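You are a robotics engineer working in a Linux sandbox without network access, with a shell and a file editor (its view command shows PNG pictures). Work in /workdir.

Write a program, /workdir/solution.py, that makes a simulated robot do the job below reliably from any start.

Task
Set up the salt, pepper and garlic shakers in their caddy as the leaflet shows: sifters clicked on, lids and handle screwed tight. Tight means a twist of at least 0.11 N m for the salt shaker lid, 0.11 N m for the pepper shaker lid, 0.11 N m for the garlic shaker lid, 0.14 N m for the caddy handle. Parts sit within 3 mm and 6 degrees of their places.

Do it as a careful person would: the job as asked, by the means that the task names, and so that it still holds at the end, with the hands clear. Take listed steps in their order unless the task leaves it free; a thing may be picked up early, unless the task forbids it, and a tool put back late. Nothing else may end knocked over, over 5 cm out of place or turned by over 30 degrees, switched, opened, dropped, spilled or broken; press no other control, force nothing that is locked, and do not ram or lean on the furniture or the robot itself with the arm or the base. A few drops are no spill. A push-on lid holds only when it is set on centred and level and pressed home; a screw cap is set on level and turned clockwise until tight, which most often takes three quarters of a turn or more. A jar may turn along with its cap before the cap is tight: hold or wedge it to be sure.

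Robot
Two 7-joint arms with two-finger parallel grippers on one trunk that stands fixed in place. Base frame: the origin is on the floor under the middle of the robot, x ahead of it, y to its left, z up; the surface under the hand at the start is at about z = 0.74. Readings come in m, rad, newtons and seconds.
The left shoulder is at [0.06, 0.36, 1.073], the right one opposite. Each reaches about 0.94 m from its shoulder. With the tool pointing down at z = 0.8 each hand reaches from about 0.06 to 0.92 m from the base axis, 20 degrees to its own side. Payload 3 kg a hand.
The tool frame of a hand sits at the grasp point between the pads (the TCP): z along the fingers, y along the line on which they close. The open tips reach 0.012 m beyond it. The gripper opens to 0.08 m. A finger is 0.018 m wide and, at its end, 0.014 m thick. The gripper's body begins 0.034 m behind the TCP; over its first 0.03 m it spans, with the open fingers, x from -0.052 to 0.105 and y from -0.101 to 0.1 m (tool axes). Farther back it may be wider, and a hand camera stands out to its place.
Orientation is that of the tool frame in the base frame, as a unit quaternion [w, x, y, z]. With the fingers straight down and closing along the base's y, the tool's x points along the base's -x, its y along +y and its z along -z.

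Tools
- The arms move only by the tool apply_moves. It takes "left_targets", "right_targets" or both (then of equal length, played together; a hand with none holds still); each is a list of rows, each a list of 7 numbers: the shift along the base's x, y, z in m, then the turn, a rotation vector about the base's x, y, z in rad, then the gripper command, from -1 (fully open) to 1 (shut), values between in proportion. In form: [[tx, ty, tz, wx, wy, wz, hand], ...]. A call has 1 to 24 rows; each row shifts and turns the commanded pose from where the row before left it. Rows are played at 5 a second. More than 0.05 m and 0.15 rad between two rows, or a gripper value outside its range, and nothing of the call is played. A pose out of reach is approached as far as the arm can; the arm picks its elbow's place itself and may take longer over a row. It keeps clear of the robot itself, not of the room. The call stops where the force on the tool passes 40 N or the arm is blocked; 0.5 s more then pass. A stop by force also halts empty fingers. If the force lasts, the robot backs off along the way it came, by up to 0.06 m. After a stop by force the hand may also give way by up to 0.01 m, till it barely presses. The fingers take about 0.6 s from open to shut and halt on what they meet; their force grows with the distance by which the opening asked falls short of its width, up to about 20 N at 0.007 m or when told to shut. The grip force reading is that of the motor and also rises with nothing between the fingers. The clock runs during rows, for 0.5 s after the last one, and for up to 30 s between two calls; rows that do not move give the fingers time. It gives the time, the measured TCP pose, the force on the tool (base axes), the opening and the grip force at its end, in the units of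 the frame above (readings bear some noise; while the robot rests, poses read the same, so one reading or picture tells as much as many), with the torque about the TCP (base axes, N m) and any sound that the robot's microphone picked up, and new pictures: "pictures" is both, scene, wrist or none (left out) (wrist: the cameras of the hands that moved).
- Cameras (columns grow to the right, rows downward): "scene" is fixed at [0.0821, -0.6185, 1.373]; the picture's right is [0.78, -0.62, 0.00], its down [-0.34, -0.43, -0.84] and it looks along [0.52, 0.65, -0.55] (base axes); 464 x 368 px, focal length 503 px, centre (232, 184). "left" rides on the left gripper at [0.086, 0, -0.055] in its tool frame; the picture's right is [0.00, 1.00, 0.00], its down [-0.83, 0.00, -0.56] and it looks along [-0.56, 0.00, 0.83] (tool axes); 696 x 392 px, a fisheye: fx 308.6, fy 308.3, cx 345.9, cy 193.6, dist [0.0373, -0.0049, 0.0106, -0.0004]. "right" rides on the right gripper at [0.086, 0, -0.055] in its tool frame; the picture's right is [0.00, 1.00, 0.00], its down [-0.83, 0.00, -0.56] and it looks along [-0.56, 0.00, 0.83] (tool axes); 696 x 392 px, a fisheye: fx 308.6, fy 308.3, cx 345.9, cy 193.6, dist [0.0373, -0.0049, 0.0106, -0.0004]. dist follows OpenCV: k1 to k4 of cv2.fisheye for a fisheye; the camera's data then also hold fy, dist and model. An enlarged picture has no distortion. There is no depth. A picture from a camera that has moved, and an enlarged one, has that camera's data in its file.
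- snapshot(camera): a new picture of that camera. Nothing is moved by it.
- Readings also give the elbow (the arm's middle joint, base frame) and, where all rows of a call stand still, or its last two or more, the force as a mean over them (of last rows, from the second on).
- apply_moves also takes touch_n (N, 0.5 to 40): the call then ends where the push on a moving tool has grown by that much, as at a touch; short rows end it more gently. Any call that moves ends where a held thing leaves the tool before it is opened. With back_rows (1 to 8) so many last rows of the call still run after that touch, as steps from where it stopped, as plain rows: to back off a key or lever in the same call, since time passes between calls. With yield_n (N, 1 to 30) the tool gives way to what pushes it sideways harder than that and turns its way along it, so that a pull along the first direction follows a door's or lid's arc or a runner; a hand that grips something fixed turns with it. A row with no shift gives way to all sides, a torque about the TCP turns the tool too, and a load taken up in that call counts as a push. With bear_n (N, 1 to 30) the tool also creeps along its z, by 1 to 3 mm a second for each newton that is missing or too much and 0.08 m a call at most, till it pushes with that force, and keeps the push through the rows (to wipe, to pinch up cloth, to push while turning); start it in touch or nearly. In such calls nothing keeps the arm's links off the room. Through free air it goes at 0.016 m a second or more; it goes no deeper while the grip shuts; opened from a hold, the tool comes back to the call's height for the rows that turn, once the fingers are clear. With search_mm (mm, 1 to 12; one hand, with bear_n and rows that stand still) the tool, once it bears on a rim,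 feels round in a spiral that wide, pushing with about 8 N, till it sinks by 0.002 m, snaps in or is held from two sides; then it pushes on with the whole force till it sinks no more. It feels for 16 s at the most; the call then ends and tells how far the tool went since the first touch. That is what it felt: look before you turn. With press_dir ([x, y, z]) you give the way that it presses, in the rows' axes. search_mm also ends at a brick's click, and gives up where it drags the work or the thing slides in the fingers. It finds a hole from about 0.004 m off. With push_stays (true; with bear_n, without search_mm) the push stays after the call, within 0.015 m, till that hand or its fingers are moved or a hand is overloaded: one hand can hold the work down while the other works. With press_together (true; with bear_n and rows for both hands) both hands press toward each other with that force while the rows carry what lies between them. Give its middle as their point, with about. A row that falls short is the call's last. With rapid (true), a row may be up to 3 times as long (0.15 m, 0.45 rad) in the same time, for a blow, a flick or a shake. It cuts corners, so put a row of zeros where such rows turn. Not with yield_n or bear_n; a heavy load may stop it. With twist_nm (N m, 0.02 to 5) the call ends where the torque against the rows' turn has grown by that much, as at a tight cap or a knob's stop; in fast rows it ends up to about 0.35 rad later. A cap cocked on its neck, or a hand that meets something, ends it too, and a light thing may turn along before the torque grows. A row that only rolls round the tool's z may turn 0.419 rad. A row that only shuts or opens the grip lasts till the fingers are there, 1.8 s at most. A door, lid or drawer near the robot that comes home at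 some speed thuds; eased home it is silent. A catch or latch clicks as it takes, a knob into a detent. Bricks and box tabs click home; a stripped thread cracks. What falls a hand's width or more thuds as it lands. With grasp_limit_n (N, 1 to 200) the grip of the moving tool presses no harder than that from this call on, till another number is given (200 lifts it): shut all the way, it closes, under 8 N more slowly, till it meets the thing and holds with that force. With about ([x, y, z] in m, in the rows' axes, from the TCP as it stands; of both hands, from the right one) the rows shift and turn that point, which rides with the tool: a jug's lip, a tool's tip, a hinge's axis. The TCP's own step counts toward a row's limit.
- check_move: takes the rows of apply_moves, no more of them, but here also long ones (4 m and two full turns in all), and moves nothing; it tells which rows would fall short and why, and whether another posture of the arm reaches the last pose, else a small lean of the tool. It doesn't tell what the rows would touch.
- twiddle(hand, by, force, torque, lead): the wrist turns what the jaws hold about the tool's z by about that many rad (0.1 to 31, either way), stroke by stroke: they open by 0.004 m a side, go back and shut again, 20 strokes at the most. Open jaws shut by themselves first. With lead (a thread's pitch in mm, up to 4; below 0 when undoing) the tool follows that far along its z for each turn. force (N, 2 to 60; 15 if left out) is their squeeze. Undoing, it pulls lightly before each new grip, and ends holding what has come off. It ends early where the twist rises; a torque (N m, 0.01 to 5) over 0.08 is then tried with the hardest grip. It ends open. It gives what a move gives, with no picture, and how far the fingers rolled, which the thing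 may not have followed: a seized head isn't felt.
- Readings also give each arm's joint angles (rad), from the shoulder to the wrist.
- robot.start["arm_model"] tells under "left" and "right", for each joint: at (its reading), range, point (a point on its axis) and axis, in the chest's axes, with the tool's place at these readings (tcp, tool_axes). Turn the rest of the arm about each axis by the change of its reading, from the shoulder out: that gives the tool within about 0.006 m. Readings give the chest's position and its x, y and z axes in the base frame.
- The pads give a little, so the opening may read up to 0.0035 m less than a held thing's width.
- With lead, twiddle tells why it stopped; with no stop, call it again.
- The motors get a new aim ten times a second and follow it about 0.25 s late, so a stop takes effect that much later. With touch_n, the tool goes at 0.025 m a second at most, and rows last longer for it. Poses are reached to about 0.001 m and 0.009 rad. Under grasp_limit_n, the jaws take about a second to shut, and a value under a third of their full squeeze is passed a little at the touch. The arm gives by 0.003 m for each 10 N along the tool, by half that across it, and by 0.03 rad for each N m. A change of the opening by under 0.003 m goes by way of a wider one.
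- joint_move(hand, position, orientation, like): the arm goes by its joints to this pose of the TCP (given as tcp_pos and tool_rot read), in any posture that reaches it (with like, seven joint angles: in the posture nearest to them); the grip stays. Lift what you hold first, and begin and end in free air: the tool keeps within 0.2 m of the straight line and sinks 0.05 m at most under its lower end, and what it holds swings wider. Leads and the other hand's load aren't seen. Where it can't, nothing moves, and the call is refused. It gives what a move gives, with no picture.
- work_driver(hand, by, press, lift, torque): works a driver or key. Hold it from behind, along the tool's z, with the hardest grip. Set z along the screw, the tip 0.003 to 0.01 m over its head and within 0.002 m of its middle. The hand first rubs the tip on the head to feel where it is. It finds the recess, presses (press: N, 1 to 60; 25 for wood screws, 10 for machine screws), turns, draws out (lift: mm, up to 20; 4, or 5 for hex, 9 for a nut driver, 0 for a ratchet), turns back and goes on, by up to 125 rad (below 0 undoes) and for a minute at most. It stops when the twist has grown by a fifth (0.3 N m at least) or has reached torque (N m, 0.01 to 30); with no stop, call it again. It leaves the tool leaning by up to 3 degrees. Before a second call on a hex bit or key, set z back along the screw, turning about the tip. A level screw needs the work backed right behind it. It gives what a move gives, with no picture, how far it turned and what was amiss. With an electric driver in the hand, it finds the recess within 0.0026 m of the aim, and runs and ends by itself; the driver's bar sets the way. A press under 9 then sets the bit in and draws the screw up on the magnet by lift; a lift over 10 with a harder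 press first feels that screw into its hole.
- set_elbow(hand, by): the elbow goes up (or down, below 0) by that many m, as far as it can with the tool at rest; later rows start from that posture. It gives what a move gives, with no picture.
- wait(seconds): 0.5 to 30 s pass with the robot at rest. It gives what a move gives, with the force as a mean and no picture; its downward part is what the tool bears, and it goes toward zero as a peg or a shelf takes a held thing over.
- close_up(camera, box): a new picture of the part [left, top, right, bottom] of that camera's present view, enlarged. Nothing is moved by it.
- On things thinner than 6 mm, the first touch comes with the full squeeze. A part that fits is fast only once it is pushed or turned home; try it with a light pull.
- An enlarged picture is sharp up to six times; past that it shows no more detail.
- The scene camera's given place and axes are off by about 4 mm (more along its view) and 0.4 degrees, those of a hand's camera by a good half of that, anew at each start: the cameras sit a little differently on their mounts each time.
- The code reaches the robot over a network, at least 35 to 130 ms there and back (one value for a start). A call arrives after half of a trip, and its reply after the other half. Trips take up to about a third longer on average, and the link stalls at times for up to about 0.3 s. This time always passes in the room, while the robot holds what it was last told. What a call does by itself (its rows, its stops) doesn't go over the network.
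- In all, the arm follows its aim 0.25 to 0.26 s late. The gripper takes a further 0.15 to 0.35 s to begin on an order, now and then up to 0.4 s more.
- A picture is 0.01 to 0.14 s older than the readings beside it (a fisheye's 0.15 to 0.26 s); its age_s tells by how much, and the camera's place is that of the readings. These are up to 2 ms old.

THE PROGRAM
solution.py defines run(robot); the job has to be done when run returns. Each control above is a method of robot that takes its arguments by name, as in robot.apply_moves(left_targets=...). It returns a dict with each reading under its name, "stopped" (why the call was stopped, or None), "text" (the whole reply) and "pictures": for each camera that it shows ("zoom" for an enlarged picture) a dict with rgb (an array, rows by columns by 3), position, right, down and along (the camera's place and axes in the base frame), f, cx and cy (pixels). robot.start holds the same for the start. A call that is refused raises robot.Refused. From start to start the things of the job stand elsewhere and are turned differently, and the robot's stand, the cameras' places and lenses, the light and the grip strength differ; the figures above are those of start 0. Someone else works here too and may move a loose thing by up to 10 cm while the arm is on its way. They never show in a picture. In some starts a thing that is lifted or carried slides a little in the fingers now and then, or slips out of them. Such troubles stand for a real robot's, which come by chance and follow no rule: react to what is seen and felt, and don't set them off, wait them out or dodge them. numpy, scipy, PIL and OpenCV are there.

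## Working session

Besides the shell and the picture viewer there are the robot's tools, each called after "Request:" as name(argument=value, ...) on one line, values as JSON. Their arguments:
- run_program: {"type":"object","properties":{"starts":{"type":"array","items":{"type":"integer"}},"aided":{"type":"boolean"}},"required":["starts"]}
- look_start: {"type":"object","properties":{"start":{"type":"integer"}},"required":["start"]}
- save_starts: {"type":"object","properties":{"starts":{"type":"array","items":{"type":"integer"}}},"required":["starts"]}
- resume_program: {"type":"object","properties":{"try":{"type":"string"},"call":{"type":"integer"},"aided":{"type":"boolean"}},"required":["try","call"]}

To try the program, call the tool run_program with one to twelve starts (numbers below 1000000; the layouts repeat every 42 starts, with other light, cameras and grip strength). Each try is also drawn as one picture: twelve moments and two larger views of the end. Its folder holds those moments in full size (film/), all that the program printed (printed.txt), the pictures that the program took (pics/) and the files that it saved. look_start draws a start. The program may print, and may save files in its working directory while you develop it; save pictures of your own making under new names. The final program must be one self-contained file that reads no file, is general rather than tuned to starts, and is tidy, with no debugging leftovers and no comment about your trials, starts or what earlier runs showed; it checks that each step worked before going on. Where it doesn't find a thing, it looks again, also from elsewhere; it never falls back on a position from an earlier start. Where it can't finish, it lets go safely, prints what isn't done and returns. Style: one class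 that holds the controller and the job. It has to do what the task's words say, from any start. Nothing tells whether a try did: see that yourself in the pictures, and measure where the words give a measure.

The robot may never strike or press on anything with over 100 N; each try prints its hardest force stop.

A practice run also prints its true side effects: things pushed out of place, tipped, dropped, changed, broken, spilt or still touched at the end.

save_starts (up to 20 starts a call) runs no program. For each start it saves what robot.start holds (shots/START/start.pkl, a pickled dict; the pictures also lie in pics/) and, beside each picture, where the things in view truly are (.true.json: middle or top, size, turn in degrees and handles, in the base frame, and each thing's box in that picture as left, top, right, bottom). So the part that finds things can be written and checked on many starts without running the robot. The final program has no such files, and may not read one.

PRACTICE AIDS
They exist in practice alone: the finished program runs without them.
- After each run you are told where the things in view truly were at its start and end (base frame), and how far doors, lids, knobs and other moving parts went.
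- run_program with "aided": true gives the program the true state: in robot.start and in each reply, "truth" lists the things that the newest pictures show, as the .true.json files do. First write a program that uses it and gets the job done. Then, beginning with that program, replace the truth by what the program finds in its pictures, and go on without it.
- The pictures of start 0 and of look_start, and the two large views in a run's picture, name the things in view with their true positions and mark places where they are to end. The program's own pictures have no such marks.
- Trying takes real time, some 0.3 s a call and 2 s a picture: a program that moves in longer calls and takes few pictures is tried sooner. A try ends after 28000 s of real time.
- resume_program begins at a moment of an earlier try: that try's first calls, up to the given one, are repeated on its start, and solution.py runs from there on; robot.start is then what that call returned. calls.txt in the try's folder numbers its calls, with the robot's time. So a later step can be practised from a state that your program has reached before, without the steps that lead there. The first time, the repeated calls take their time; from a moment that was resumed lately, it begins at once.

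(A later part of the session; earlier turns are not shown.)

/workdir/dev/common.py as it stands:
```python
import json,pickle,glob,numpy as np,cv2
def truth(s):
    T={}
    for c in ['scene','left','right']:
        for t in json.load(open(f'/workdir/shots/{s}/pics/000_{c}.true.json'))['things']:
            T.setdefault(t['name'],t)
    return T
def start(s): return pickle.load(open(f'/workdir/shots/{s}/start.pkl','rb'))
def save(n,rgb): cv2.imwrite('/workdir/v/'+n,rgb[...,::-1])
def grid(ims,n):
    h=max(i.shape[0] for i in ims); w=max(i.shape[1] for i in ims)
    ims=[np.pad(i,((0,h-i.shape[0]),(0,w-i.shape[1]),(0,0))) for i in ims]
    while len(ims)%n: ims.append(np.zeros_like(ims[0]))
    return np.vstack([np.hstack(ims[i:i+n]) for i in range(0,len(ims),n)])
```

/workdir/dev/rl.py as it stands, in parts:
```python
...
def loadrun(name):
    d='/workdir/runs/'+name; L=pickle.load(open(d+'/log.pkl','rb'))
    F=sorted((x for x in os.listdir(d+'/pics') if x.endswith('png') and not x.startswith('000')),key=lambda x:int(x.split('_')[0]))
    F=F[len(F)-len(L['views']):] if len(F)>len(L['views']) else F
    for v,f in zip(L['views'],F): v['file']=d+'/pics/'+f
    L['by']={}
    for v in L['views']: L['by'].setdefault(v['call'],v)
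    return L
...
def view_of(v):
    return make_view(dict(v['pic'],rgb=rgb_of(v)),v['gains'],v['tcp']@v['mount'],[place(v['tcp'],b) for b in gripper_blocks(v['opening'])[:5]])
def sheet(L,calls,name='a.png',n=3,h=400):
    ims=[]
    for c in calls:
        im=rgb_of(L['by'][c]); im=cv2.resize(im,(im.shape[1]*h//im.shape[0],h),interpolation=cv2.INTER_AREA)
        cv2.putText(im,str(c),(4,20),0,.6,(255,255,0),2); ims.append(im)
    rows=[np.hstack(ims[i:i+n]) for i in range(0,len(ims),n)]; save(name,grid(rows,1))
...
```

View /workdir/v/a.png

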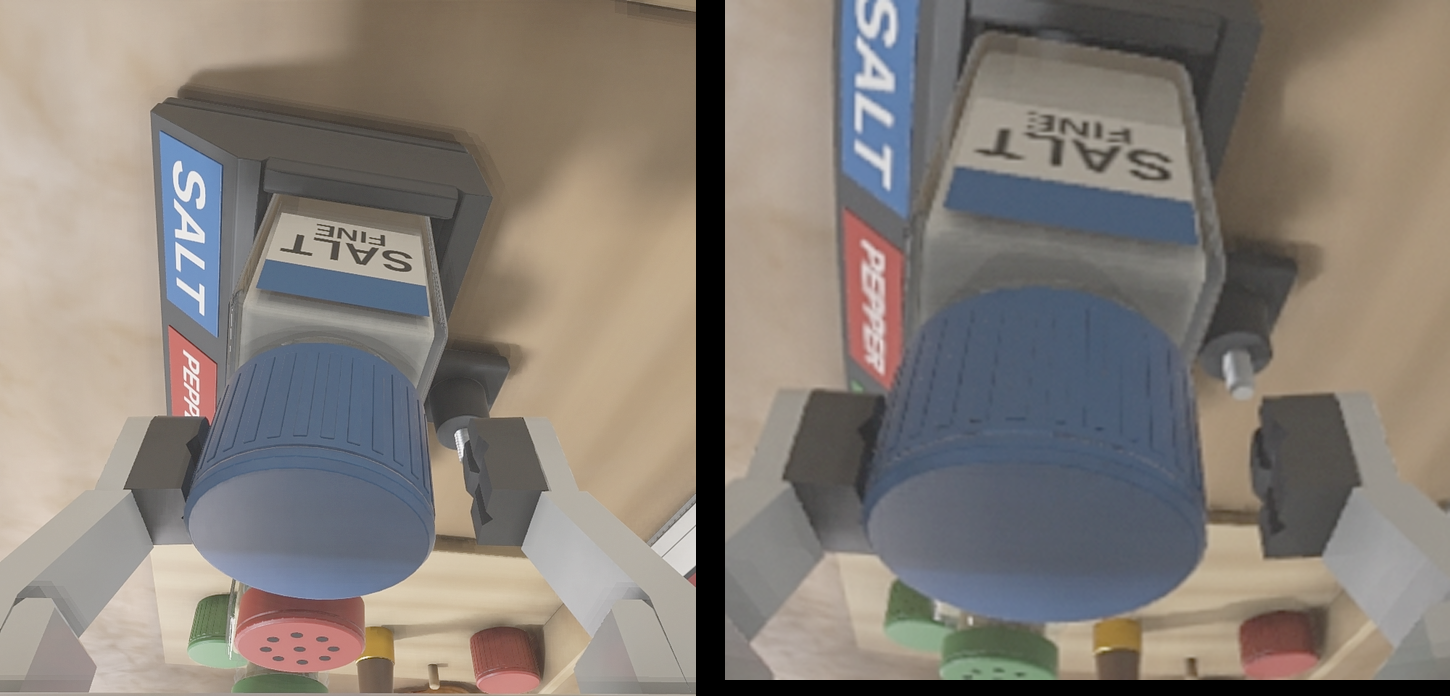

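```bash
cd /workdir && cat > solution.py <<'E'
import numpy as np
def run(robot):
    def show(r,tag):
        T={t['name']:t for t in r.get('truth') or []}
        print(tag,r['time_s'],r['left_tcp_pos'],r['left_force'],r['left_ft_torque'],r['left_opening'],r.get('stopped'),[(T[n]['centre'],T[n]['tilt']) for n in ('salt shaker','salt shaker lid') if n in T])
    for w in (0.056,0.060,0.064,0.07,0.08):
        g=1-2*w/0.08
        r=robot.apply_moves(left_targets=[[0,0,0,0,0,0,g]],pictures='wrist'); show(r,w)
    for k in range(2):
        r=robot.apply_moves(left_targets=[[0,0,0.02,0,0,0,g]],pictures='wrist'); show(r,k)
E
```

```text
(no output)
```

Request:
resume_program(try="009_start13", call=147, aided=true)

```text
start 13: the program ran to its end; ended at 237 s after 7 calls; force stops 0; side effects: none; picture: runs/011_start13/film.png
truly, at the start (base frame, m): iron caddy middle [0.63, 0.075, 0.762], turned -90.0 degrees; salt shaker middle [0.476, 0.236, 0.786], turned -123.0 degrees; pepper shaker middle [0.597, 0.374, 0.792], turned 43.0 degrees; garlic shaker middle [0.768, 0.101, 0.786], turned -112.0 degrees; salt sifter middle [0.505, 0.058, 0.745], turned 110.0 degrees; salt shaker lid middle [0.492, -0.219, 0.753], turned 62.0 degrees; pepper sifter middle [0.517, 0.124, 0.745], turned -123.0 degrees; pepper shaker lid middle [0.785, -0.169, 0.762], turned -166.0 degrees; garlic sifter middle [0.756, -0.016, 0.745], turned -168.0 degrees; garlic shaker lid middle [0.592, -0.153, 0.762], turned -113.0 degrees; caddy handle middle [0.695, -0.176, 0.81], turned 123.0 degrees; shaker lid board middle [0.679, -0.158, 0.759], turned -89.0 degrees; shaker jar board middle [0.675, 0.293, 0.759], turned -88.0 degrees; orange t-shirt middle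 [0.776, -0.383, 0.772], its own corners (two of the hem, then the upper outer ends) [[0.769, -0.304, 0.741], [0.778, -0.376, 0.741], [0.676, -0.432, 0.741], [0.851, -0.328, 0.741]], the middle of its top edge [0.751, -0.467, 0.745], 20% lying open; teal towel middle [0.735, 0.502, 0.765], its own corners [[0.858, 0.478, 0.744], [0.762, 0.512, 0.741], [0.608, 0.552, 0.741], [0.758, 0.578, 0.741]], 19% lying open; seasoning leaflet middle [0.931, 0.105, 0.873], turned -91.0 degrees
truly, at the end (base frame, m): iron caddy middle [0.63, 0.075, 0.762], turned -90.0 degrees; salt shaker middle [0.622, 0.146, 0.797], turned -90.0 degrees; pepper shaker middle [0.622, 0.074, 0.797], turned 0.0 degrees; garlic shaker middle [0.622, 0.004, 0.797], turned 180.0 degrees; salt shaker lid middle [0.622, 0.146, 0.84], turned 102.0 degrees; pepper sifter middle [0.622, 0.074, 0.84], turned 146.0 degrees; pepper shaker lid middle [0.785, -0.169, 0.762], turned -166.0 degrees; garlic sifter middle [0.622, 0.004, 0.84], turned 139.0 degrees; garlic shaker lid middle [0.592, -0.153, 0.762], turned -113.0 degrees; caddy handle middle [0.695, -0.176, 0.81], turned 123.0 degrees; shaker jar board middle [0.675, 0.293, 0.759], turned -88.0 degrees; seasoning leaflet middle [0.931, 0.105, 0.873], turned -91.0 degrees; shaker lid board middle [0.679, -0.158, 0.759], turned -89.0 degrees; teal towel middle [0.735, 0.502, 0.765], its own corners [[0.858, 0.478, 0.744], [0.762, 0.512, 0.741], [0.608, 0.552, 0.741], [0.758, 0.578, 0.741]], 19% lying open
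0.056 230.2 [0.6208, 0.1479, 0.8456] [-0.3, -0.1, 0.5] [0.05, 0.04, -0.02] 0.0557 None [([0.622, 0.146, 0.797], 0), ([0.622, 0.146, 0.84], 0)]
0.06 231.3 [0.6208, 0.1479, 0.8456] [-0.3, -0.2, 0.5] [-0.06, 0.01, 0.0] 0.0597 None [([0.622, 0.146, 0.797], 0), ([0.622, 0.146, 0.84], 0)]
0.064 232.5 [0.6208, 0.1479, 0.8456] [-1.3, -0.8, -1.2] [0.0, 0.01, 0.01] 0.0637 None [([0.622, 0.146, 0.797], 0), ([0.622, 0.146, 0.84], 0)]
0.07 233.8 [0.6208, 0.1479, 0.8456] [-0.1, 0.0, -0.2] [0.01, 0.01, 0.05] 0.0699 None [([0.622, 0.146, 0.797], 0), ([0.622, 0.146, 0.84], 0)]
0.08 235.0 [0.6208, 0.1479, 0.8456] [0.1, -0.3, 0.7] [0.01, 0.0, 0.02] 0.0801 None [([0.622, 0.146, 0.797], 0), ([0.622, 0.146, 0.84], 0)]
0 235.8 [0.62, 0.1475, 0.8649] [1.0, 0.1, -0.8] [0.03, -0.02, 0.02] 0.0801 None [([0.622, 0.146, 0.797], 0), ([0.622, 0.146, 0.84], 0)]
1 236.7 [0.6188, 0.1494, 0.8856] [-0.3, -0.1, -0.2] [0.0, -0.01, -0.02] 0.0801 None [([0.622, 0.146, 0.797], 0), ([0.622, 0.146, 0.84], 0)]
```

```bash
cd /workdir && cp /tmp/sol_dev.py solution.py; grep -v ' find ' runs/009_start24/log.txt | grep -v 'reach_for\|set_grip' | cut -c1-190 | sed -n '13,400p' | awk '/install ======== salt sifter/{f=1} f' | grep -v 'apply_m.*w0.0[45][345][0-9] *$' | head -150
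```

```text
#165 [224] install ======== salt sifter
  #165 plan left seat_goals h14.5 lam-0 lean0 tw1.53 st0.523  1.6s
  #168 inspect at(505.5 -40.5 745.5) t0.0 ERR(0.5 -0.5 0.5) tt0 ty101.0 s0.78 
  #170 inspect at(505.9 -40.3 745.5) t0.0 ERR(0.9 -0.3 0.5) tt0 ty101.0 s0.83 
  #177 measure_held at(623.4 97.4 900.0) t0.3 ERR(0.4 -0.6 -1.0) tt0 ty8.0 tcp-in-part(1.4 -0.2 15.8) axis[ 0.0059  0.001  -1.    ] s0.65 
  #178 measure salt shaker at(621.1 96.0 797.3) t0.3 ERR(0.1 -1.0 0.3) tt0 ty0.0 s0.73 
   #180 [246] apply_m left p[0.6219, 0.0957, 0.8652] F[-0.7, -0.2, 0.0] M[0.01, 0.02, 0.01] w0.0339 
   #181 [247] apply_m left p[0.6214, 0.0942, 0.8496] F[0.1, -0.7, 0.3] M[-0.01, 0.06, -0.02] w0.0339 stopped in row 2 (left hand): touch heard: snap
   #182 [248] apply_m left p[0.6215, 0.0944, 0.8495] F[-1.1, -0.8, 5.1] M[-0.04, 0.13, 0.01] w0.0339 
  #182 lower True off(0.6 -0.4 -1.1)  
  #185 measure salt shaker at(621.7 95.5 797.1) t0.4 ERR(-0.3 -0.5 0.1) tt0 ty0.0 s0.73 
  #185 check_seated at(621.8 95.7 839.9) t1.0 ERR(-0.2 -0.3 -0.1) tt0 ty9.0 misfit(0.0 -0.1) True s0.73 
#185 [251] install ======== pepper sifter
  #185 plan right seat_goals h14.5 lam-0 lean0 tw1.91 st0.683  1.9s
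  #190 inspect at(738.9 -7.5 745.5) t0.0 ERR(-0.1 0.5 0.5) tt0 ty-99.0 s0.79 
  #192 inspect at(739.0 -7.6 745.5) t0.0 ERR(0.0 0.4 0.5) tt0 ty-99.0 s0.88 
  #199 measure_held at(620.2 25.6 901.8) t1.3 ERR(0.2 -0.4 -1.2) tt0 ty172.0 tcp-in-part(0.1 -0.1 14.9) axis[-0.0255 -0.0073 -0.9996] s0.68 
  #200 measure pepper shaker at(620.8 26.0 796.9) t0.0 ERR(-0.2 0.0 -0.1) tt0 ty90.0 s0.73 
   #202 [280] apply_m right p[0.6213, 0.0259, 0.8644] F[-0.5, 0.9, 0.1] M[0.02, -0.04, 0.02] w0.0338 
   #203 [281] apply_m right p[0.6215, 0.0259, 0.8491] F[0.6, -0.9, -0.7] M[-0.08, 0.01, 0.01] w0.0338 stopped in row 2 (right hand): touch heard: snap
   #204 [282] apply_m right p[0.6217, 0.0262, 0.849] F[-0.7, 0.1, 5.6] M[-0.06, 0.1, -0.03] w0.0338 
  #204 lower True off(0.9 0.3 -0.3)  
  #207 measure pepper shaker at(621.6 26.1 796.9) t0.2 ERR(-0.4 0.1 -0.1) tt0 ty90.0 s0.73 
  #207 check_seated at(621.6 26.0 840.1) t0.3 ERR(-0.4 -0.0 0.1) tt0 ty173.0 misfit(0.2 0.2) True s0.79 
#207 [285] install ======== garlic sifter
  #207 plan right seat_goals h14.5 lam-0 lean0 tw0.36 st0.480  1.8s
  #210 inspect at(566.7 -127.4 754.5) t0.0 ERR(-0.3 -0.4 0.5) tt0 ty8.0 s0.79 
  #212 inspect at(566.8 -127.2 754.5) t0.0 ERR(-0.2 -0.2 0.5) tt0 ty8.0 s0.88 
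  #219 measure_held at(621.7 -48.1 898.6) t1.4 ERR(-0.3 -0.1 -0.4) tt0 ty5.0 tcp-in-part(0.0 -1.2 17.5) axis[-0.0259 -0.0027 -0.9997] s0.72 
  #220 measure garlic shaker at(620.0 -46.9 797.2) t0.1 ERR(-0.0 -0.9 0.2) tt0 ty-90.0 s0.73 
   #222 [302] apply_m right p[0.6202, -0.0492, 0.8669] F[-0.5, -0.7, -0.3] M[0.0, -0.02, 0.0] w0.0337 
   #223 [304] apply_m right p[0.6209, -0.0471, 0.8519] F[0.0, -1.2, 0.7] M[-0.06, 0.07, -0.02] w0.0337 stopped in row 2 (right hand): touch heard: snap
   #224 [305] apply_m right p[0.6211, -0.0468, 0.8518] F[0.0, -3.6, 6.5] M[-0.1, 0.09, 0.03] w0.0337 
  #224 lower True off(1.1 1.3 -0.4)  
  #227 measure garlic shaker at(621.5 -45.9 797.1) t0.1 ERR(0.5 0.1 0.1) tt0 ty-90.0 s0.73 
  #227 check_seated at(621.5 -45.9 840.1) t0.2 ERR(0.5 0.1 0.1) tt0 ty5.0 misfit(0.1 0.0) True s0.78 
#227 [308] install ======== salt shaker lid
  #227 plan right seat_goals h17.5 lam-0 lean0 tw-0.92 st0.490  
  #230 inspect at(622.0 -281.5 762.5) t0.0 ERR(-1.0 0.5 0.5) tt0 ty1.0 s0.82 
  #232 inspect at(622.0 -281.5 762.5) t0.0 ERR(-1.0 0.5 0.5) tt0 ty1.0 s0.89 
   #233 [317] apply_m right p[0.623, -0.2828, 0.7746] F[0.4, -0.2, 0.5] M[-0.01, 0.0, 0.01] w0.0516 
   #234 [318] apply_m right p[0.6219, -0.2807, 0.7664] F[-0.4, 0.3, 0.7] M[0.01, -0.03, 0.0] w0.0516 
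  #239 measure_held at(624.7 96.7 908.3) t0.6 ERR(0.7 0.7 -0.7) tt1 ty91.0 tcp-in-part(-1.4 0.0 18.0) axis[-0.0079  0.0012 -1.    ] s0.54 
  #240 measure salt shaker at(621.8 96.7 797.1) t0.1 ERR(-0.2 0.7 0.1) tt0 ty0.0 s0.73 
   #242 [328] apply_m right p[0.6204, 0.0953, 0.8698] F[-1.3, 0.3, -0.2] M[0.0, -0.01, -0.01] w0.0416 
   #243 [329] apply_m right p[0.6222, 0.0948, 0.8446] F[-0.2, -0.3, -0.6] M[-0.01, -0.04, -0.04] w0.0416 stopped in row 2 (right hand): touch
  #243 lower True off(0.4 -0.4 -0.7)  
  #246 measure salt shaker at(621.7 96.2 797.1) t0.1 ERR(-0.3 0.2 0.1) tt0 ty0.0 s0.73 
  #246 check_seated at(621.8 96.2 840.9) t2.3 ERR(-0.2 0.2 0.9) tt0 ty91.0 misfit(0.1 0.1) True s0.73 
  #250 measure salt shaker at(621.5 95.5 797.0) t0.2 ERR(-0.5 -0.5 0.0) tt0 ty0.0 s0.73 
   #251 [344] apply_m left p[0.6213, 0.0956, 0.8537] F[-0.8, -0.9, -0.1] M[0.0, -0.01, 0.01] w0.0519 
   #252 [345] apply_m left p[0.6218, 0.0946, 0.8443] F[0.0, 0.1, -0.7] M[0.02, 0.01, 0.03] w0.0519 
   #253 [398] twiddle left p[0.621, 0.0964, 0.84] F[0.3, 0.9, -0.4] M[-0.01, -0.03, 0.0] w0.0638 the twist at the wrist rose to the torque asked for fingers rolled: 9.268 strokes: 6
  #255 measure salt shaker at(620.6 96.7 797.1) t0.3 ERR(-0.4 -0.3 0.1) tt0 ty0.0 s0.73 
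  #255 check_seated at(620.7 96.4 835.9) t0.2 ERR(-0.3 -0.6 -0.1) tt0 ty-89.0 misfit(0.4 -4.9) True s0.73 
#255 [399] install ======== pepper shaker lid
  #255 plan right seat_goals h17.5 lam-0 lean21 tw1.27 st0.688  1.2s
  #259 inspect at(758.6 -94.0 760.1) t15.3 ERR(0.6 0.0 1.1) tt17 ty134.0 s0.76 
  #259 plan right seat_goals h18.6 lam7 lean13 tw-0.85 st0.670  1.4s
  #262 inspect at(757.2 -93.5 759.7) t15.8 ERR(-0.8 0.5 0.7) tt17 ty134.0 s0.81 
  #264 inspect at(757.5 -93.5 759.3) t17.1 ERR(-0.5 0.5 0.3) tt17 ty134.0 s0.87 
   #265 [424] apply_m right p[0.7588, -0.0877, 0.7745] F[0.0, 0.2, 0.2] M[-0.03, 0.06, 0.03] w0.052 
   #266 [424] apply_m right p[0.7575, -0.0934, 0.764] F[0.1, -0.2, -0.1] M[-0.02, 0.02, 0.0] w0.052 
  #271 measure_held at(623.6 26.6 908.4) t0.8 ERR(0.6 0.6 -0.6) tt0 ty96.0 tcp-in-part(1.3 -2.5 18.6) axis[-0.1469 -0.0038 -0.9891] s0.74 
  #272 measure pepper shaker at(621.8 26.0 796.7) t0.0 ERR(-0.2 0.0 -0.3) tt0 ty90.0 s0.73 
   #274 [433] apply_m right p[0.621, 0.0237, 0.87] F[-0.5, 0.4, 0.0] M[0.02, 0.0, -0.01] w0.0422 
   #275 [434] apply_m right p[0.6221, 0.0248, 0.862] F[-0.5, -0.4, -0.3] M[-0.02, -0.02, 0.0] w0.0422 stopped in row 2 (right hand): touch
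  #275 lower False off(0.9 1.5 16.6)  
  #278 measure_held at(619.7 26.5 909.5) t0.2 ERR(-0.3 0.5 -0.5) tt1 ty96.0 tcp-in-part(1.3 -2.4 18.5) axis[-0.1497 -0.0006 -0.9887] s0.74 
  #279 measure pepper shaker at(622.0 26.3 796.9) t0.1 ERR(0.0 0.3 -0.1) tt0 ty90.0 s0.73 
   #281 [438] apply_m right p[0.6216, 0.0234, 0.8687] F[1.4, -0.4, 0.1] M[-0.01, -0.02, 0.01] w0.0422 
   #282 [440] apply_m right p[0.6216, 0.0228, 0.8452] F[-0.1, -0.4, 0.6] M[-0.02, 0.04, 0.0] w0.0422 stopped in row 2 (right hand): touch
  #282 lower True off(0.1 -0.8 -0.4)  
  #285 measure pepper shaker at(622.2 25.1 796.7) t0.1 ERR(0.2 0.1 -0.3) tt0 ty90.0 s0.73 
  #285 check_seated at(622.1 25.0 840.8) t0.7 ERR(0.1 0.0 0.8) tt0 ty96.0 misfit(0.1 0.4) True s0.81 
  #289 measure pepper shaker at(621.9 24.3 796.6) t0.2 ERR(-0.1 -0.7 -0.4) tt0 ty90.0 s0.73 
   #290 [454] apply_m left p[0.6214, 0.0242, 0.8515] F[-0.2, 0.2, -0.2] M[0.01, 0.0, -0.04] w0.0517 
   #291 [455] apply_m left p[0.6216, 0.0246, 0.8433] F[-0.8, -0.2, 0.0] M[0.03, -0.03, -0.02] w0.0517 
   #292 [507] twiddle left p[0.6212, 0.0257, 0.8402] F[0.6, 0.1, 0.6] M[0.02, -0.01, 0.01] w0.0652 the twist at the wrist rose to the torque asked for fingers rolled: 9.268 strokes: 6
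  #294 measure pepper shaker at(620.5 24.5 796.7) t0.1 ERR(-0.5 -0.5 -0.3) tt0 ty88.0 s0.73 
  #294 check_seated at(620.9 24.8 836.3) t1.1 ERR(-0.1 -0.2 0.3) tt0 ty-86.0 misfit(0.4 -4.2) True s0.73 
#294 [509] install ======== garlic shaker lid
  #294 plan right seat_goals h17.5 lam-0 lean0 tw0.09 st0.426  
  #298 inspect at(555.6 -275.5 762.5) t0.0 ERR(-0.4 -0.5 0.5) tt0 ty-15.0 s0.82 
  #300 inspect at(555.7 -275.4 762.5) t0.0 ERR(-0.3 -0.4 0.5) tt0 ty-15.0 s0.89 
   #301 [522] apply_m right p[0.5572, -0.2763, 0.7739] F[-0.6, -0.1, 0.3] M[0.0, 0.01, -0.01] w0.0522 
   #302 [523] apply_m right p[0.5556, -0.2754, 0.7656] F[-0.2, -0.5, -0.4] M[-0.04, 0.01, 0.01] w0.0522 
  #307 measure_held at(621.9 -42.6 906.9) t1.1 ERR(-0.1 0.4 -0.1) tt0 ty12.0 tcp-in-part(-0.7 -1.2 17.3) axis[-0.0177 -0.0007 -0.9998] s0.71 
  #308 measure garlic shaker at(621.2 -45.9 797.1) t0.1 ERR(0.2 0.1 0.1) tt0 ty-90.0 s0.73 
   #310 [531] apply_m right p[0.6212, -0.0461, 0.8682] F[-0.1, -0.3, -0.3] M[0.0, -0.04, -0.01] w0.0424 
   #311 [532] apply_m right p[0.6222, -0.0475, 0.8606] F[0.3, -0.7, -0.1] M[0.0, 0.0, -0.01] w0.0424 stopped in row 2 (right hand): touch
  #311 lower False off(1.0 -0.2 16.0)  
  #314 measure_held at(624.1 -46.4 908.3) t0.2 ERR(0.1 0.6 -0.7) tt1 ty12.0 tcp-in-part(-0.7 -1.2 17.4) axis[-0.0146  0.0004 -0.9999] s0.67 
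  #315 measure garlic shaker at(621.7 -46.0 797.1) t0.1 ERR(-0.3 0.0 0.1) tt0 ty-90.0 s0.73 
   #317 [536] apply_m right p[0.6221, -0.0479, 0.8694] F[0.1, 0.2, 0.3] M[0.03, 0.01, -0.02] w0.0424 
   #318 [538] apply_m right p[0.6208, -0.0486, 0.8438] F[0.3, 0.7, -0.2] M[-0.03, -0.03, -0.01] w0.0424 stopped in row 2 (right hand): touch
  #318 lower True off(-0.9 -1.2 -0.9)  
  #321 measure garlic shaker at(621.3 -48.1 796.9) t0.1 ERR(0.3 -0.1 -0.1) tt0 ty-90.0 s0.73 
  #321 check_seated at(621.3 -48.1 840.8) t0.7 ERR(0.3 -0.1 0.8) tt0 ty12.0 misfit(0.0 0.2) True s0.82 
  #324 measure garlic shaker at(621.2 -48.0 797.1) t0.1 ERR(0.2 0.0 0.1) tt0 ty-90.0 s0.73 
   #325 [545] apply_m right p[0.6225, -0.049, 0.8558] F[0.1, -0.4, -0.5] M[0.0, 0.0, 0.03] w0.0524 
   #326 [546] apply_m right p[0.6204, -0.0471, 0.8436] F[-0.3, -0.1, 0.5] M[-0.03, 0.01, -0.02] w0.0524 
   #327 [589] twiddle right p[0.6203, -0.0472, 0.8396] F[0.0, -0.2, 0.1] M[0.02, 0.02, -0.01] w0.0647 the twist at the wrist rose to the torque asked for fingers rolled: 8.779 strokes: 5
  #329 measure garlic shaker at(621.0 -47.1 797.7) t0.1 ERR(0.0 0.9 0.7) tt0 ty-90.0 s0.81 
  #329 check_seated at(621.0 -47.2 836.3) t0.8 ERR(0.0 0.8 0.3) tt0 ty-168.0 misfit(0.2 -5.2) True s0.81 
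#329 [591] install ======== caddy handle
  #329 plan right seat_goals h108.5 lam-0 lean0 tw0.07 st0.625  
  #332 inspect at(758.9 -223.9 810.5) t0.0 ERR(-0.1 -0.9 0.5) tt0 ty25.0 s0.69 
  #334 inspect at(758.9 -223.7 810.5) t0.0 ERR(-0.1 -0.7 0.5) tt0 ty25.0 s0.75 
   #335 [600] apply_m right p[0.7586, -0.2237, 0.8661] F[0.4, 0.1, -0.7] M[0.01, -0.02, -0.01] w0.0387 
   #336 [600] apply_m right p[0.7592, -0.2236, 0.8569] F[-0.5, 0.4, -0.1] M[0.01, -0.01, 0.0] w0.0387 
  #341 measure_held at(680.7 24.9 954.4) t0.4 ERR(-1.3 -0.1 -0.6) tt0 ty-25.0 tcp-in-part(0.2 0.1 108.4) axis[ 0.0051  0.0015 -1.    ] s0.66 
  #342 measure caddy at(629.6 25.2 761.8) t0.0 ERR(-0.4 0.2 -0.2) tt0 ty-90.0 s0.87 
   #344 [609] apply_m right p[0.6811, 0.0247, 0.8979] F[-0.4, -0.1, -0.6] M[-0.03, 0.01, 0.01] w0.0291 
   #345 [610] apply_m right p[0.6802, 0.0249, 0.8822] F[0.2, 0.7, 0.4] M[0.07, -0.03, -0.01] w0.0291 stopped in row 2 (right hand): touch
  #345 lower True off(-0.5 -0.3 -0.1)  
  #348 check_seated at(680.2 25.2 835.7) t0.1 ERR(-0.8 0.2 0.7) tt0 ty-26.0 misfit(0.3 0.4) True s0.60 
  #352 measure caddy at(630.8 24.5 761.6) t0.0 ERR(0.8 -0.5 -0.4) tt0 ty-90.0 s0.88 
   #353 [625] apply_m left p[0.6802, 0.0216, 0.8903] F[-0.7, -0.6, -0.1] M[-0.03, 0.01, -0.01] w0.0392 
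   #354 [626] apply_m left p[0.6817, 0.0259, 0.8826] F[-0.6, -0.5, -0.6] M[0.01, -0.02, 0.0] w0.0392 
   #355 [671] twiddle left p[0.6812, 0.0253, 0.8805] F[0.7, 0.8, 0.0] M[-0.03, 0.0, 0.0] w0.0455  fingers rolled: 12.008 strokes: 5
   #356 [711] twiddle left p[0.6804, 0.0256, 0.8797] F[0.4, -0.5, -0.7] M[-0.03, 0.03, 0.01] w0.046 the twist at the wrist rose to the torque asked for fingers rolled: 6.807 strokes: 4
  #358 check_seated at(681.2 25.7 832.3) t0.9 ERR(0.2 0.7 0.3) tt0 ty-25.0 misfit(1.5 -2.8) True s0.66 
end 719.4 cpu 44 wall 1012
```

```bash
cd /workdir
grep -v 'reach_for\|set_grip\|apply_m' runs/009_start0/log.txt | cut -c1-175 | sed -n '13,200p' | grep -v 'measure \(caddy\|salt\|pepper\|garlic\)' | head -120
```

```text
#9 [11] install ======== salt shaker
  #9 plan left seat_goals h65.0 lam-0 lean0 tw1.37 st0.683  
  #13 inspect at(766.2 55.6 786.0) t0.0 ERR(-0.8 -0.4 -0.0) tt0 ty-171.0 s0.73 
  #15 inspect at(766.3 55.7 786.0) t0.0 ERR(-0.7 -0.3 -0.0) tt0 ty-171.0 s0.84 
  #21 find pepper shaker lid  at(694.0 -256.8 762.5) t0.0 ERR(-1.0 -0.8 0.5) tt0 ty-105.0; caddy handle  at(726.9 -360.0 809.3) t11.2 ERR(157.9 -24.0 -0.7) tt0 ty178.0 s0.63 
  #22 measure_held at(618.9 45.5 942.5) t0.2 ERR(-0.1 -0.5 0.5) tt0 ty90.0 tcp-in-part(0.4 0.1 64.8) axis[-0.0012 -0.0018 -1.    ] s0.73 
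  #26 lower True off(0.4 0.2 0.6)  
  #29 check_seated at(620.6 47.7 797.4) t0.3 ERR(-0.4 -0.3 0.4) tt0 ty90.0 misfit(0.3 1.0) True s0.73 
#29 [56] install ======== pepper shaker
  #29 plan left lying_goals h28.0 lam82 lean8 tw2.62 st0.538  
  #32 find garlic shaker  at(451.4 150.6 763.0) t90.0 ERR(-1.6 -0.4 0.0) tt90 ty89.0  
  #33 inspect at(678.1 327.2 763.0) t90.0 ERR(0.1 0.2 0.0) tt90 ty14.0 s0.73 
  #35 inspect at(678.2 326.4 763.0) t90.0 ERR(0.2 -0.6 0.0) tt90 ty14.0 s0.83 
!! #43 [80] measure_held: the pepper shaker is not seen in the fingers best 0.00
!! #44 [82] put: there is no room to put the pepper shaker down best 0.00
  #49 find pepper shaker  at(539.6 357.5 763.0) t90.0 ERR(-1.4 -1.5 0.0) tt90 ty-166.0 s0.83 
  #49 plan left standing_goals h65.0 lam45 lean45 tw-0.18 st0.484  
  #52 inspect at(540.2 358.4 763.0) t90.0 ERR(-0.8 -0.6 0.0) tt90 ty-166.0 s0.73 
  #54 inspect at(541.3 358.3 763.0) t90.0 ERR(0.3 -0.7 0.0) tt90 ty-166.0 s0.76 
  #60 find caddy handle  at(580.3 -344.3 801.5) t0.0 ERR(11.3 -8.3 -8.5) tt0 ty178.0 s0.56 
  #61 measure_held at(401.0 -280.2 941.4) t1.1 ERR(0.0 -0.2 0.4) tt1 ty-150.0 tcp-in-part(0.1 -0.2 65.0) axis[-0.6991  0.0126 -0.7149] s0.64 
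  #64 lower True off(0.9 0.0 1.0)  
  #66 plan left seat_goals h65.0 lam-0 lean0 tw-0.76 st0.640  
  #69 inspect at(400.0 -278.7 786.0) t0.0 ERR(0.0 0.3 0.0) tt0 ty-150.0 s0.70 
  #71 inspect at(400.0 -278.6 786.0) t0.0 ERR(-0.0 0.4 0.0) tt0 ty-150.0 s0.82 
  #77 find pepper shaker lid  at(694.0 -256.8 762.5) t0.0 ERR(-1.0 -0.8 0.5) tt0 ty-105.0; caddy handle  at(742.4 -412.2 810.5) t0.0 ERR(173.4 -76.2 0.5) tt0 ty178.0 s0.46 
  #78 measure_held at(621.1 -23.3 941.4) t0.3 ERR(0.1 -0.3 0.4) tt0 ty-90.0 tcp-in-part(-0.3 -0.1 65.6) axis[ 0.0045  0.0071 -1.    ] s0.73 
  #82 lower True off(-0.1 -0.3 0.0)  
  #85 check_seated at(620.5 -24.3 798.8) t1.2 ERR(0.5 0.7 1.8) tt0 ty-90.0 misfit(0.4 1.7) True s0.67 
#85 [150] install ======== garlic shaker
  #85 plan right standing_goals h65.0 lam45 lean45 tw0.88 st0.505  
  #90 inspect at(453.0 151.1 763.0) t90.0 ERR(0.0 0.1 0.0) tt90 ty89.0 s0.73 
  #92 inspect at(454.6 151.4 763.0) t90.0 ERR(1.6 0.4 0.0) tt90 ty89.0 s0.74 
  #99 measure_held at(418.9 221.5 944.5) t0.6 ERR(-0.1 0.5 0.5) tt0 ty0.0 tcp-in-part(0.1 -1.4 62.1) axis[-0.6996 -0.0086 -0.7144] s0.65 
  #102 lower True off(0.1 0.5 1.0)  
  #104 plan right seat_goals h65.0 lam7 lean8 tw-0.20 st0.578  
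  #107 inspect at(419.9 219.3 786.0) t0.0 ERR(-0.1 0.3 0.0) tt0 ty0.0 s0.73 
  #109 inspect at(420.0 219.4 786.0) t0.0 ERR(0.0 0.4 0.0) tt0 ty0.0 s0.84 
  #116 measure_held at(619.6 -96.0 940.8) t0.1 ERR(-0.4 -0.0 -0.2) tt0 ty0.0 tcp-in-part(0.1 -0.4 65.7) axis[-0.1284  0.0039 -0.9917] s0.72 
  #120 lower True off(-0.4 0.1 2.5)  
  #123 check_seated at(622.2 -96.9 797.0) t0.3 ERR(0.2 0.1 0.0) tt0 ty0.0 misfit(1.5 0.0) True s0.73 
#123 [208] install ======== salt sifter
  #123 plan left seat_goals h14.5 lam-0 lean25 tw-1.40 st0.629  1.8s
  #128 inspect at(530.4 -235.1 751.6) t26.8 ERR(0.4 -0.1 -0.4) tt27 ty-18.0 s0.79 
  #130 inspect at(530.4 -235.1 751.8) t26.3 ERR(0.4 -0.1 -0.2) tt27 ty-18.0 s0.86 
  #137 measure_held at(623.1 45.7 902.1) t1.1 ERR(0.1 -0.3 -0.9) tt1 ty70.0 tcp-in-part(0.4 0.2 12.8) axis[ 0.0017  0.0137 -0.9999] s0.68 
  #142 lower True off(1.1 -0.7 -0.2)  
  #145 check_seated at(621.3 47.4 841.3) t0.4 ERR(0.3 0.4 -0.7) tt0 ty70.0 misfit(0.3 0.8) True s0.73 
#145 [243] install ======== pepper sifter
  #145 plan right seat_goals h14.5 lam-0 lean0 tw-1.00 st0.458  1.5s
  #149 inspect at(509.1 -74.2 745.5) t0.0 ERR(-0.9 -0.2 0.5) tt0 ty-143.0 s0.79 
  #151 inspect at(509.3 -73.9 745.5) t0.0 ERR(-0.7 0.1 0.5) tt0 ty-143.0 s0.88 
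  #158 measure_held at(620.9 -25.9 900.1) t1.1 ERR(-0.1 0.1 -0.9) tt1 ty-72.0 tcp-in-part(-0.8 -0.5 14.9) axis[-0.0175  0.0102 -0.9998] s0.69 
  #163 lower True off(0.3 0.7 -0.2)  
  #166 check_seated at(621.3 -25.0 840.0) t0.5 ERR(0.3 -0.0 0.0) tt0 ty-72.0 misfit(0.1 0.0) True s0.79 
#166 [274] install ======== garlic sifter
  #166 plan left seat_goals h14.5 lam-0 lean0 tw-0.37 st0.565  1.1s
  #170 inspect at(439.0 -157.4 745.5) t0.0 ERR(0.0 0.6 0.5) tt0 ty157.0 s0.79 
  #172 inspect at(439.1 -157.4 745.5) t0.0 ERR(0.1 0.6 0.5) tt0 ty157.0 s0.88 
  #179 measure_held at(622.7 -97.4 898.3) t1.0 ERR(0.7 -0.4 -0.7) tt0 ty-173.0 tcp-in-part(0.0 0.3 16.4) axis[-0.014   0.0047 -0.9999] s0.69 
  #184 lower True off(0.3 -0.4 -0.7)  
  #187 check_seated at(621.9 -96.4 839.8) t0.2 ERR(-0.1 -0.4 -0.2) tt0 ty-173.0 misfit(0.0 -0.1) True s0.79 
#187 [304] install ======== salt shaker lid
  #187 plan right seat_goals h17.5 lam-0 lean0 tw-0.94 st0.635  
  #190 find caddy handle  at(742.4 -412.2 810.5) t0.0 ERR(173.4 -76.2 0.5) tt0 ty178.0 s0.32 
  #191 inspect at(765.6 -243.1 762.5) t0.0 ERR(-0.4 -0.1 0.5) tt0 ty113.0 s0.80 
  #193 inspect at(765.8 -243.0 762.5) t0.0 ERR(-0.2 0.0 0.5) tt0 ty113.0 s0.69 
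  #200 measure_held at(621.8 47.8 908.7) t0.3 ERR(-0.2 0.8 -0.3) tt0 ty-157.0 tcp-in-part(-0.5 -0.1 17.9) axis[-0.0029 -0.0002 -1.    ] s0.57 
  #204 lower True off(0.2 -0.4 -0.6)  
  #207 check_seated at(621.1 46.8 840.8) t2.0 ERR(0.1 -0.2 0.8) tt0 ty-157.0 misfit(0.1 0.1) True s0.73 
   #214 [398] twiddle left p[0.621, 0.0472, 0.8401] F[-0.1, 0.3, -1.0] M[-0.01, 0.02, 0.02] w0.0645 the twist at the wrist rose to the torque asked for heard: snap fingers rol
  #216 check_seated at(621.1 47.4 836.0) t0.6 ERR(0.1 0.4 -0.0) tt0 ty21.0 misfit(0.4 -5.1) True s0.82 
#216 [400] install ======== pepper shaker lid
  #216 plan right seat_goals h17.5 lam-0 lean0 tw0.63 st0.563  
  #220 inspect at(695.3 -256.4 762.5) t0.0 ERR(0.3 -0.4 0.5) tt0 ty-105.0 s0.82 
  #222 inspect at(695.3 -256.2 762.5) t0.0 ERR(0.3 -0.2 0.5) tt0 ty-105.0 s0.89 
  #229 measure_held at(620.9 -24.1 908.5) t0.6 ERR(-0.1 0.9 -0.5) tt0 ty-96.0 tcp-in-part(0.1 -1.2 17.9) axis[-0.0146 -0.0017 -0.9999] s0.71 
  #233 lower True off(-0.2 -0.2 -0.2)  
  #236 check_seated at(621.3 -25.7 841.0) t1.1 ERR(0.3 -0.7 1.0) tt0 ty-95.0 misfit(0.1 0.2) True s0.80 
   #243 [490] twiddle left p[0.6209, -0.0251, 0.8412] F[0.5, -0.5, 0.0] M[0.02, 0.0, 0.0] w0.0647 the twist at the wrist rose to the torque asked for fingers rolled: 9.32 stro
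  #245 check_seated at(621.2 -24.2 836.2) t0.6 ERR(0.2 -0.2 0.2) tt0 ty84.0 misfit(0.2 -4.2) True s0.75 
#245 [492] install ======== garlic shaker lid
  #245 plan right seat_goals h17.5 lam-0 lean0 tw1.20 st0.692  1.2s
  #249 inspect at(754.2 -19.9 753.5) t0.0 ERR(0.2 0.1 0.5) tt0 ty46.0 s0.82 
  #251 inspect at(754.1 -20.1 753.5) t0.0 ERR(0.1 -0.1 0.5) tt0 ty46.0 s0.77 
  #258 measure_held at(622.3 -95.2 906.2) t1.0 ERR(0.3 0.8 -0.8) tt0 ty-3.0 tcp-in-part(1.7 -1.3 17.9) axis[-0.0136  0.0021 -0.9999] s0.69 
  #262 lower True off(-0.2 0.5 -0.5)  
  #265 check_seated at(622.1 -96.9 840.9) t0.8 ERR(0.1 0.1 0.9) tt0 ty-3.0 misfit(0.1 0.4) True s0.82 
   #271 [569] twiddle right p[0.6217, -0.0972, 0.8406] F[0.5, -0.5, -0.2] M[-0.01, 0.0, -0.02] w0.0642 the twist at the wrist rose to the torque asked for fingers rolled: 9.05
  #273 check_seated at(621.3 -97.5 836.0) t0.7 ERR(0.3 -0.5 0.0) tt0 ty177.0 misfit(0.3 -5.1) True s0.81 
#273 [571] install ======== caddy handle
  #273 plan right seat_goals h108.5 lam-0 lean0 tw-0.19 st0.596  
  #275 find caddy handle  at(742.4 -412.2 810.5) t0.0 ERR(173.4 -76.2 0.5) tt0 ty178.0 s0.23 
!! #276 [575] inspect: the caddy handle is not where it was best 0.13
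  #278 find caddy handle  at(569.2 -334.1 801.5) t0.0 ERR(0.2 1.9 -8.5) tt0 ty178.0 s0.50 
  #278 plan right seat_goals h108.5 lam-0 lean0 tw0.21 st0.422  
  #281 inspect at(569.1 -336.6 810.5) t0.0 ERR(0.1 -0.6 0.5) tt0 ty178.0 s0.81 
  #281 plan right seat_goals h108.5 lam-0 lean0 tw0.22 st0.422  
  #284 inspect at(568.9 -336.7 810.5) t0.0 ERR(-0.1 -0.7 0.5) tt0 ty178.0 s0.80 
  #286 inspect at(568.9 -336.7 810.5) t0.0 ERR(-0.1 -0.7 0.5) tt0 ty178.0 s0.85 
  #293 measure_held at(681.3 -23.7 955.3) t0.2 ERR(-0.7 0.3 -0.7) tt0 ty127.0 tcp-in-part(-0.2 -0.7 108.8) axis[-0.0013  0.0014 -1.    ] s0.72 
  #297 lower True off(0.1 0.5 -0.0)  
  #300 check_seated at(680.5 -25.1 835.5) t0.1 ERR(-0.5 -0.1 0.5) tt0 ty128.0 misfit(0.3 0.4) True s0.56 
   #306 [660] twiddle right p[0.6809, -0.0248, 0.8786] F[0.2, 0.2, -1.0] M[0.04, -0.01, -0.01] w0.0453  fingers rolled: 12.008 strokes: 6
   #307 [707] twiddle right p[0.6809, -0.0246, 0.8783] F[0.9, -0.1, -1.2] M[0.03, 0.03, 0.0] w0.0453 the twist at the wrist rose to the torque asked for fingers rolled: 6.824 
  #309 check_seated at(681.3 -25.7 832.1) t0.3 ERR(0.3 -0.7 0.1) tt0 ty128.0 misfit(1.1 -3.2) True s0.68 
end 712.7 cpu 34 wall 981
```

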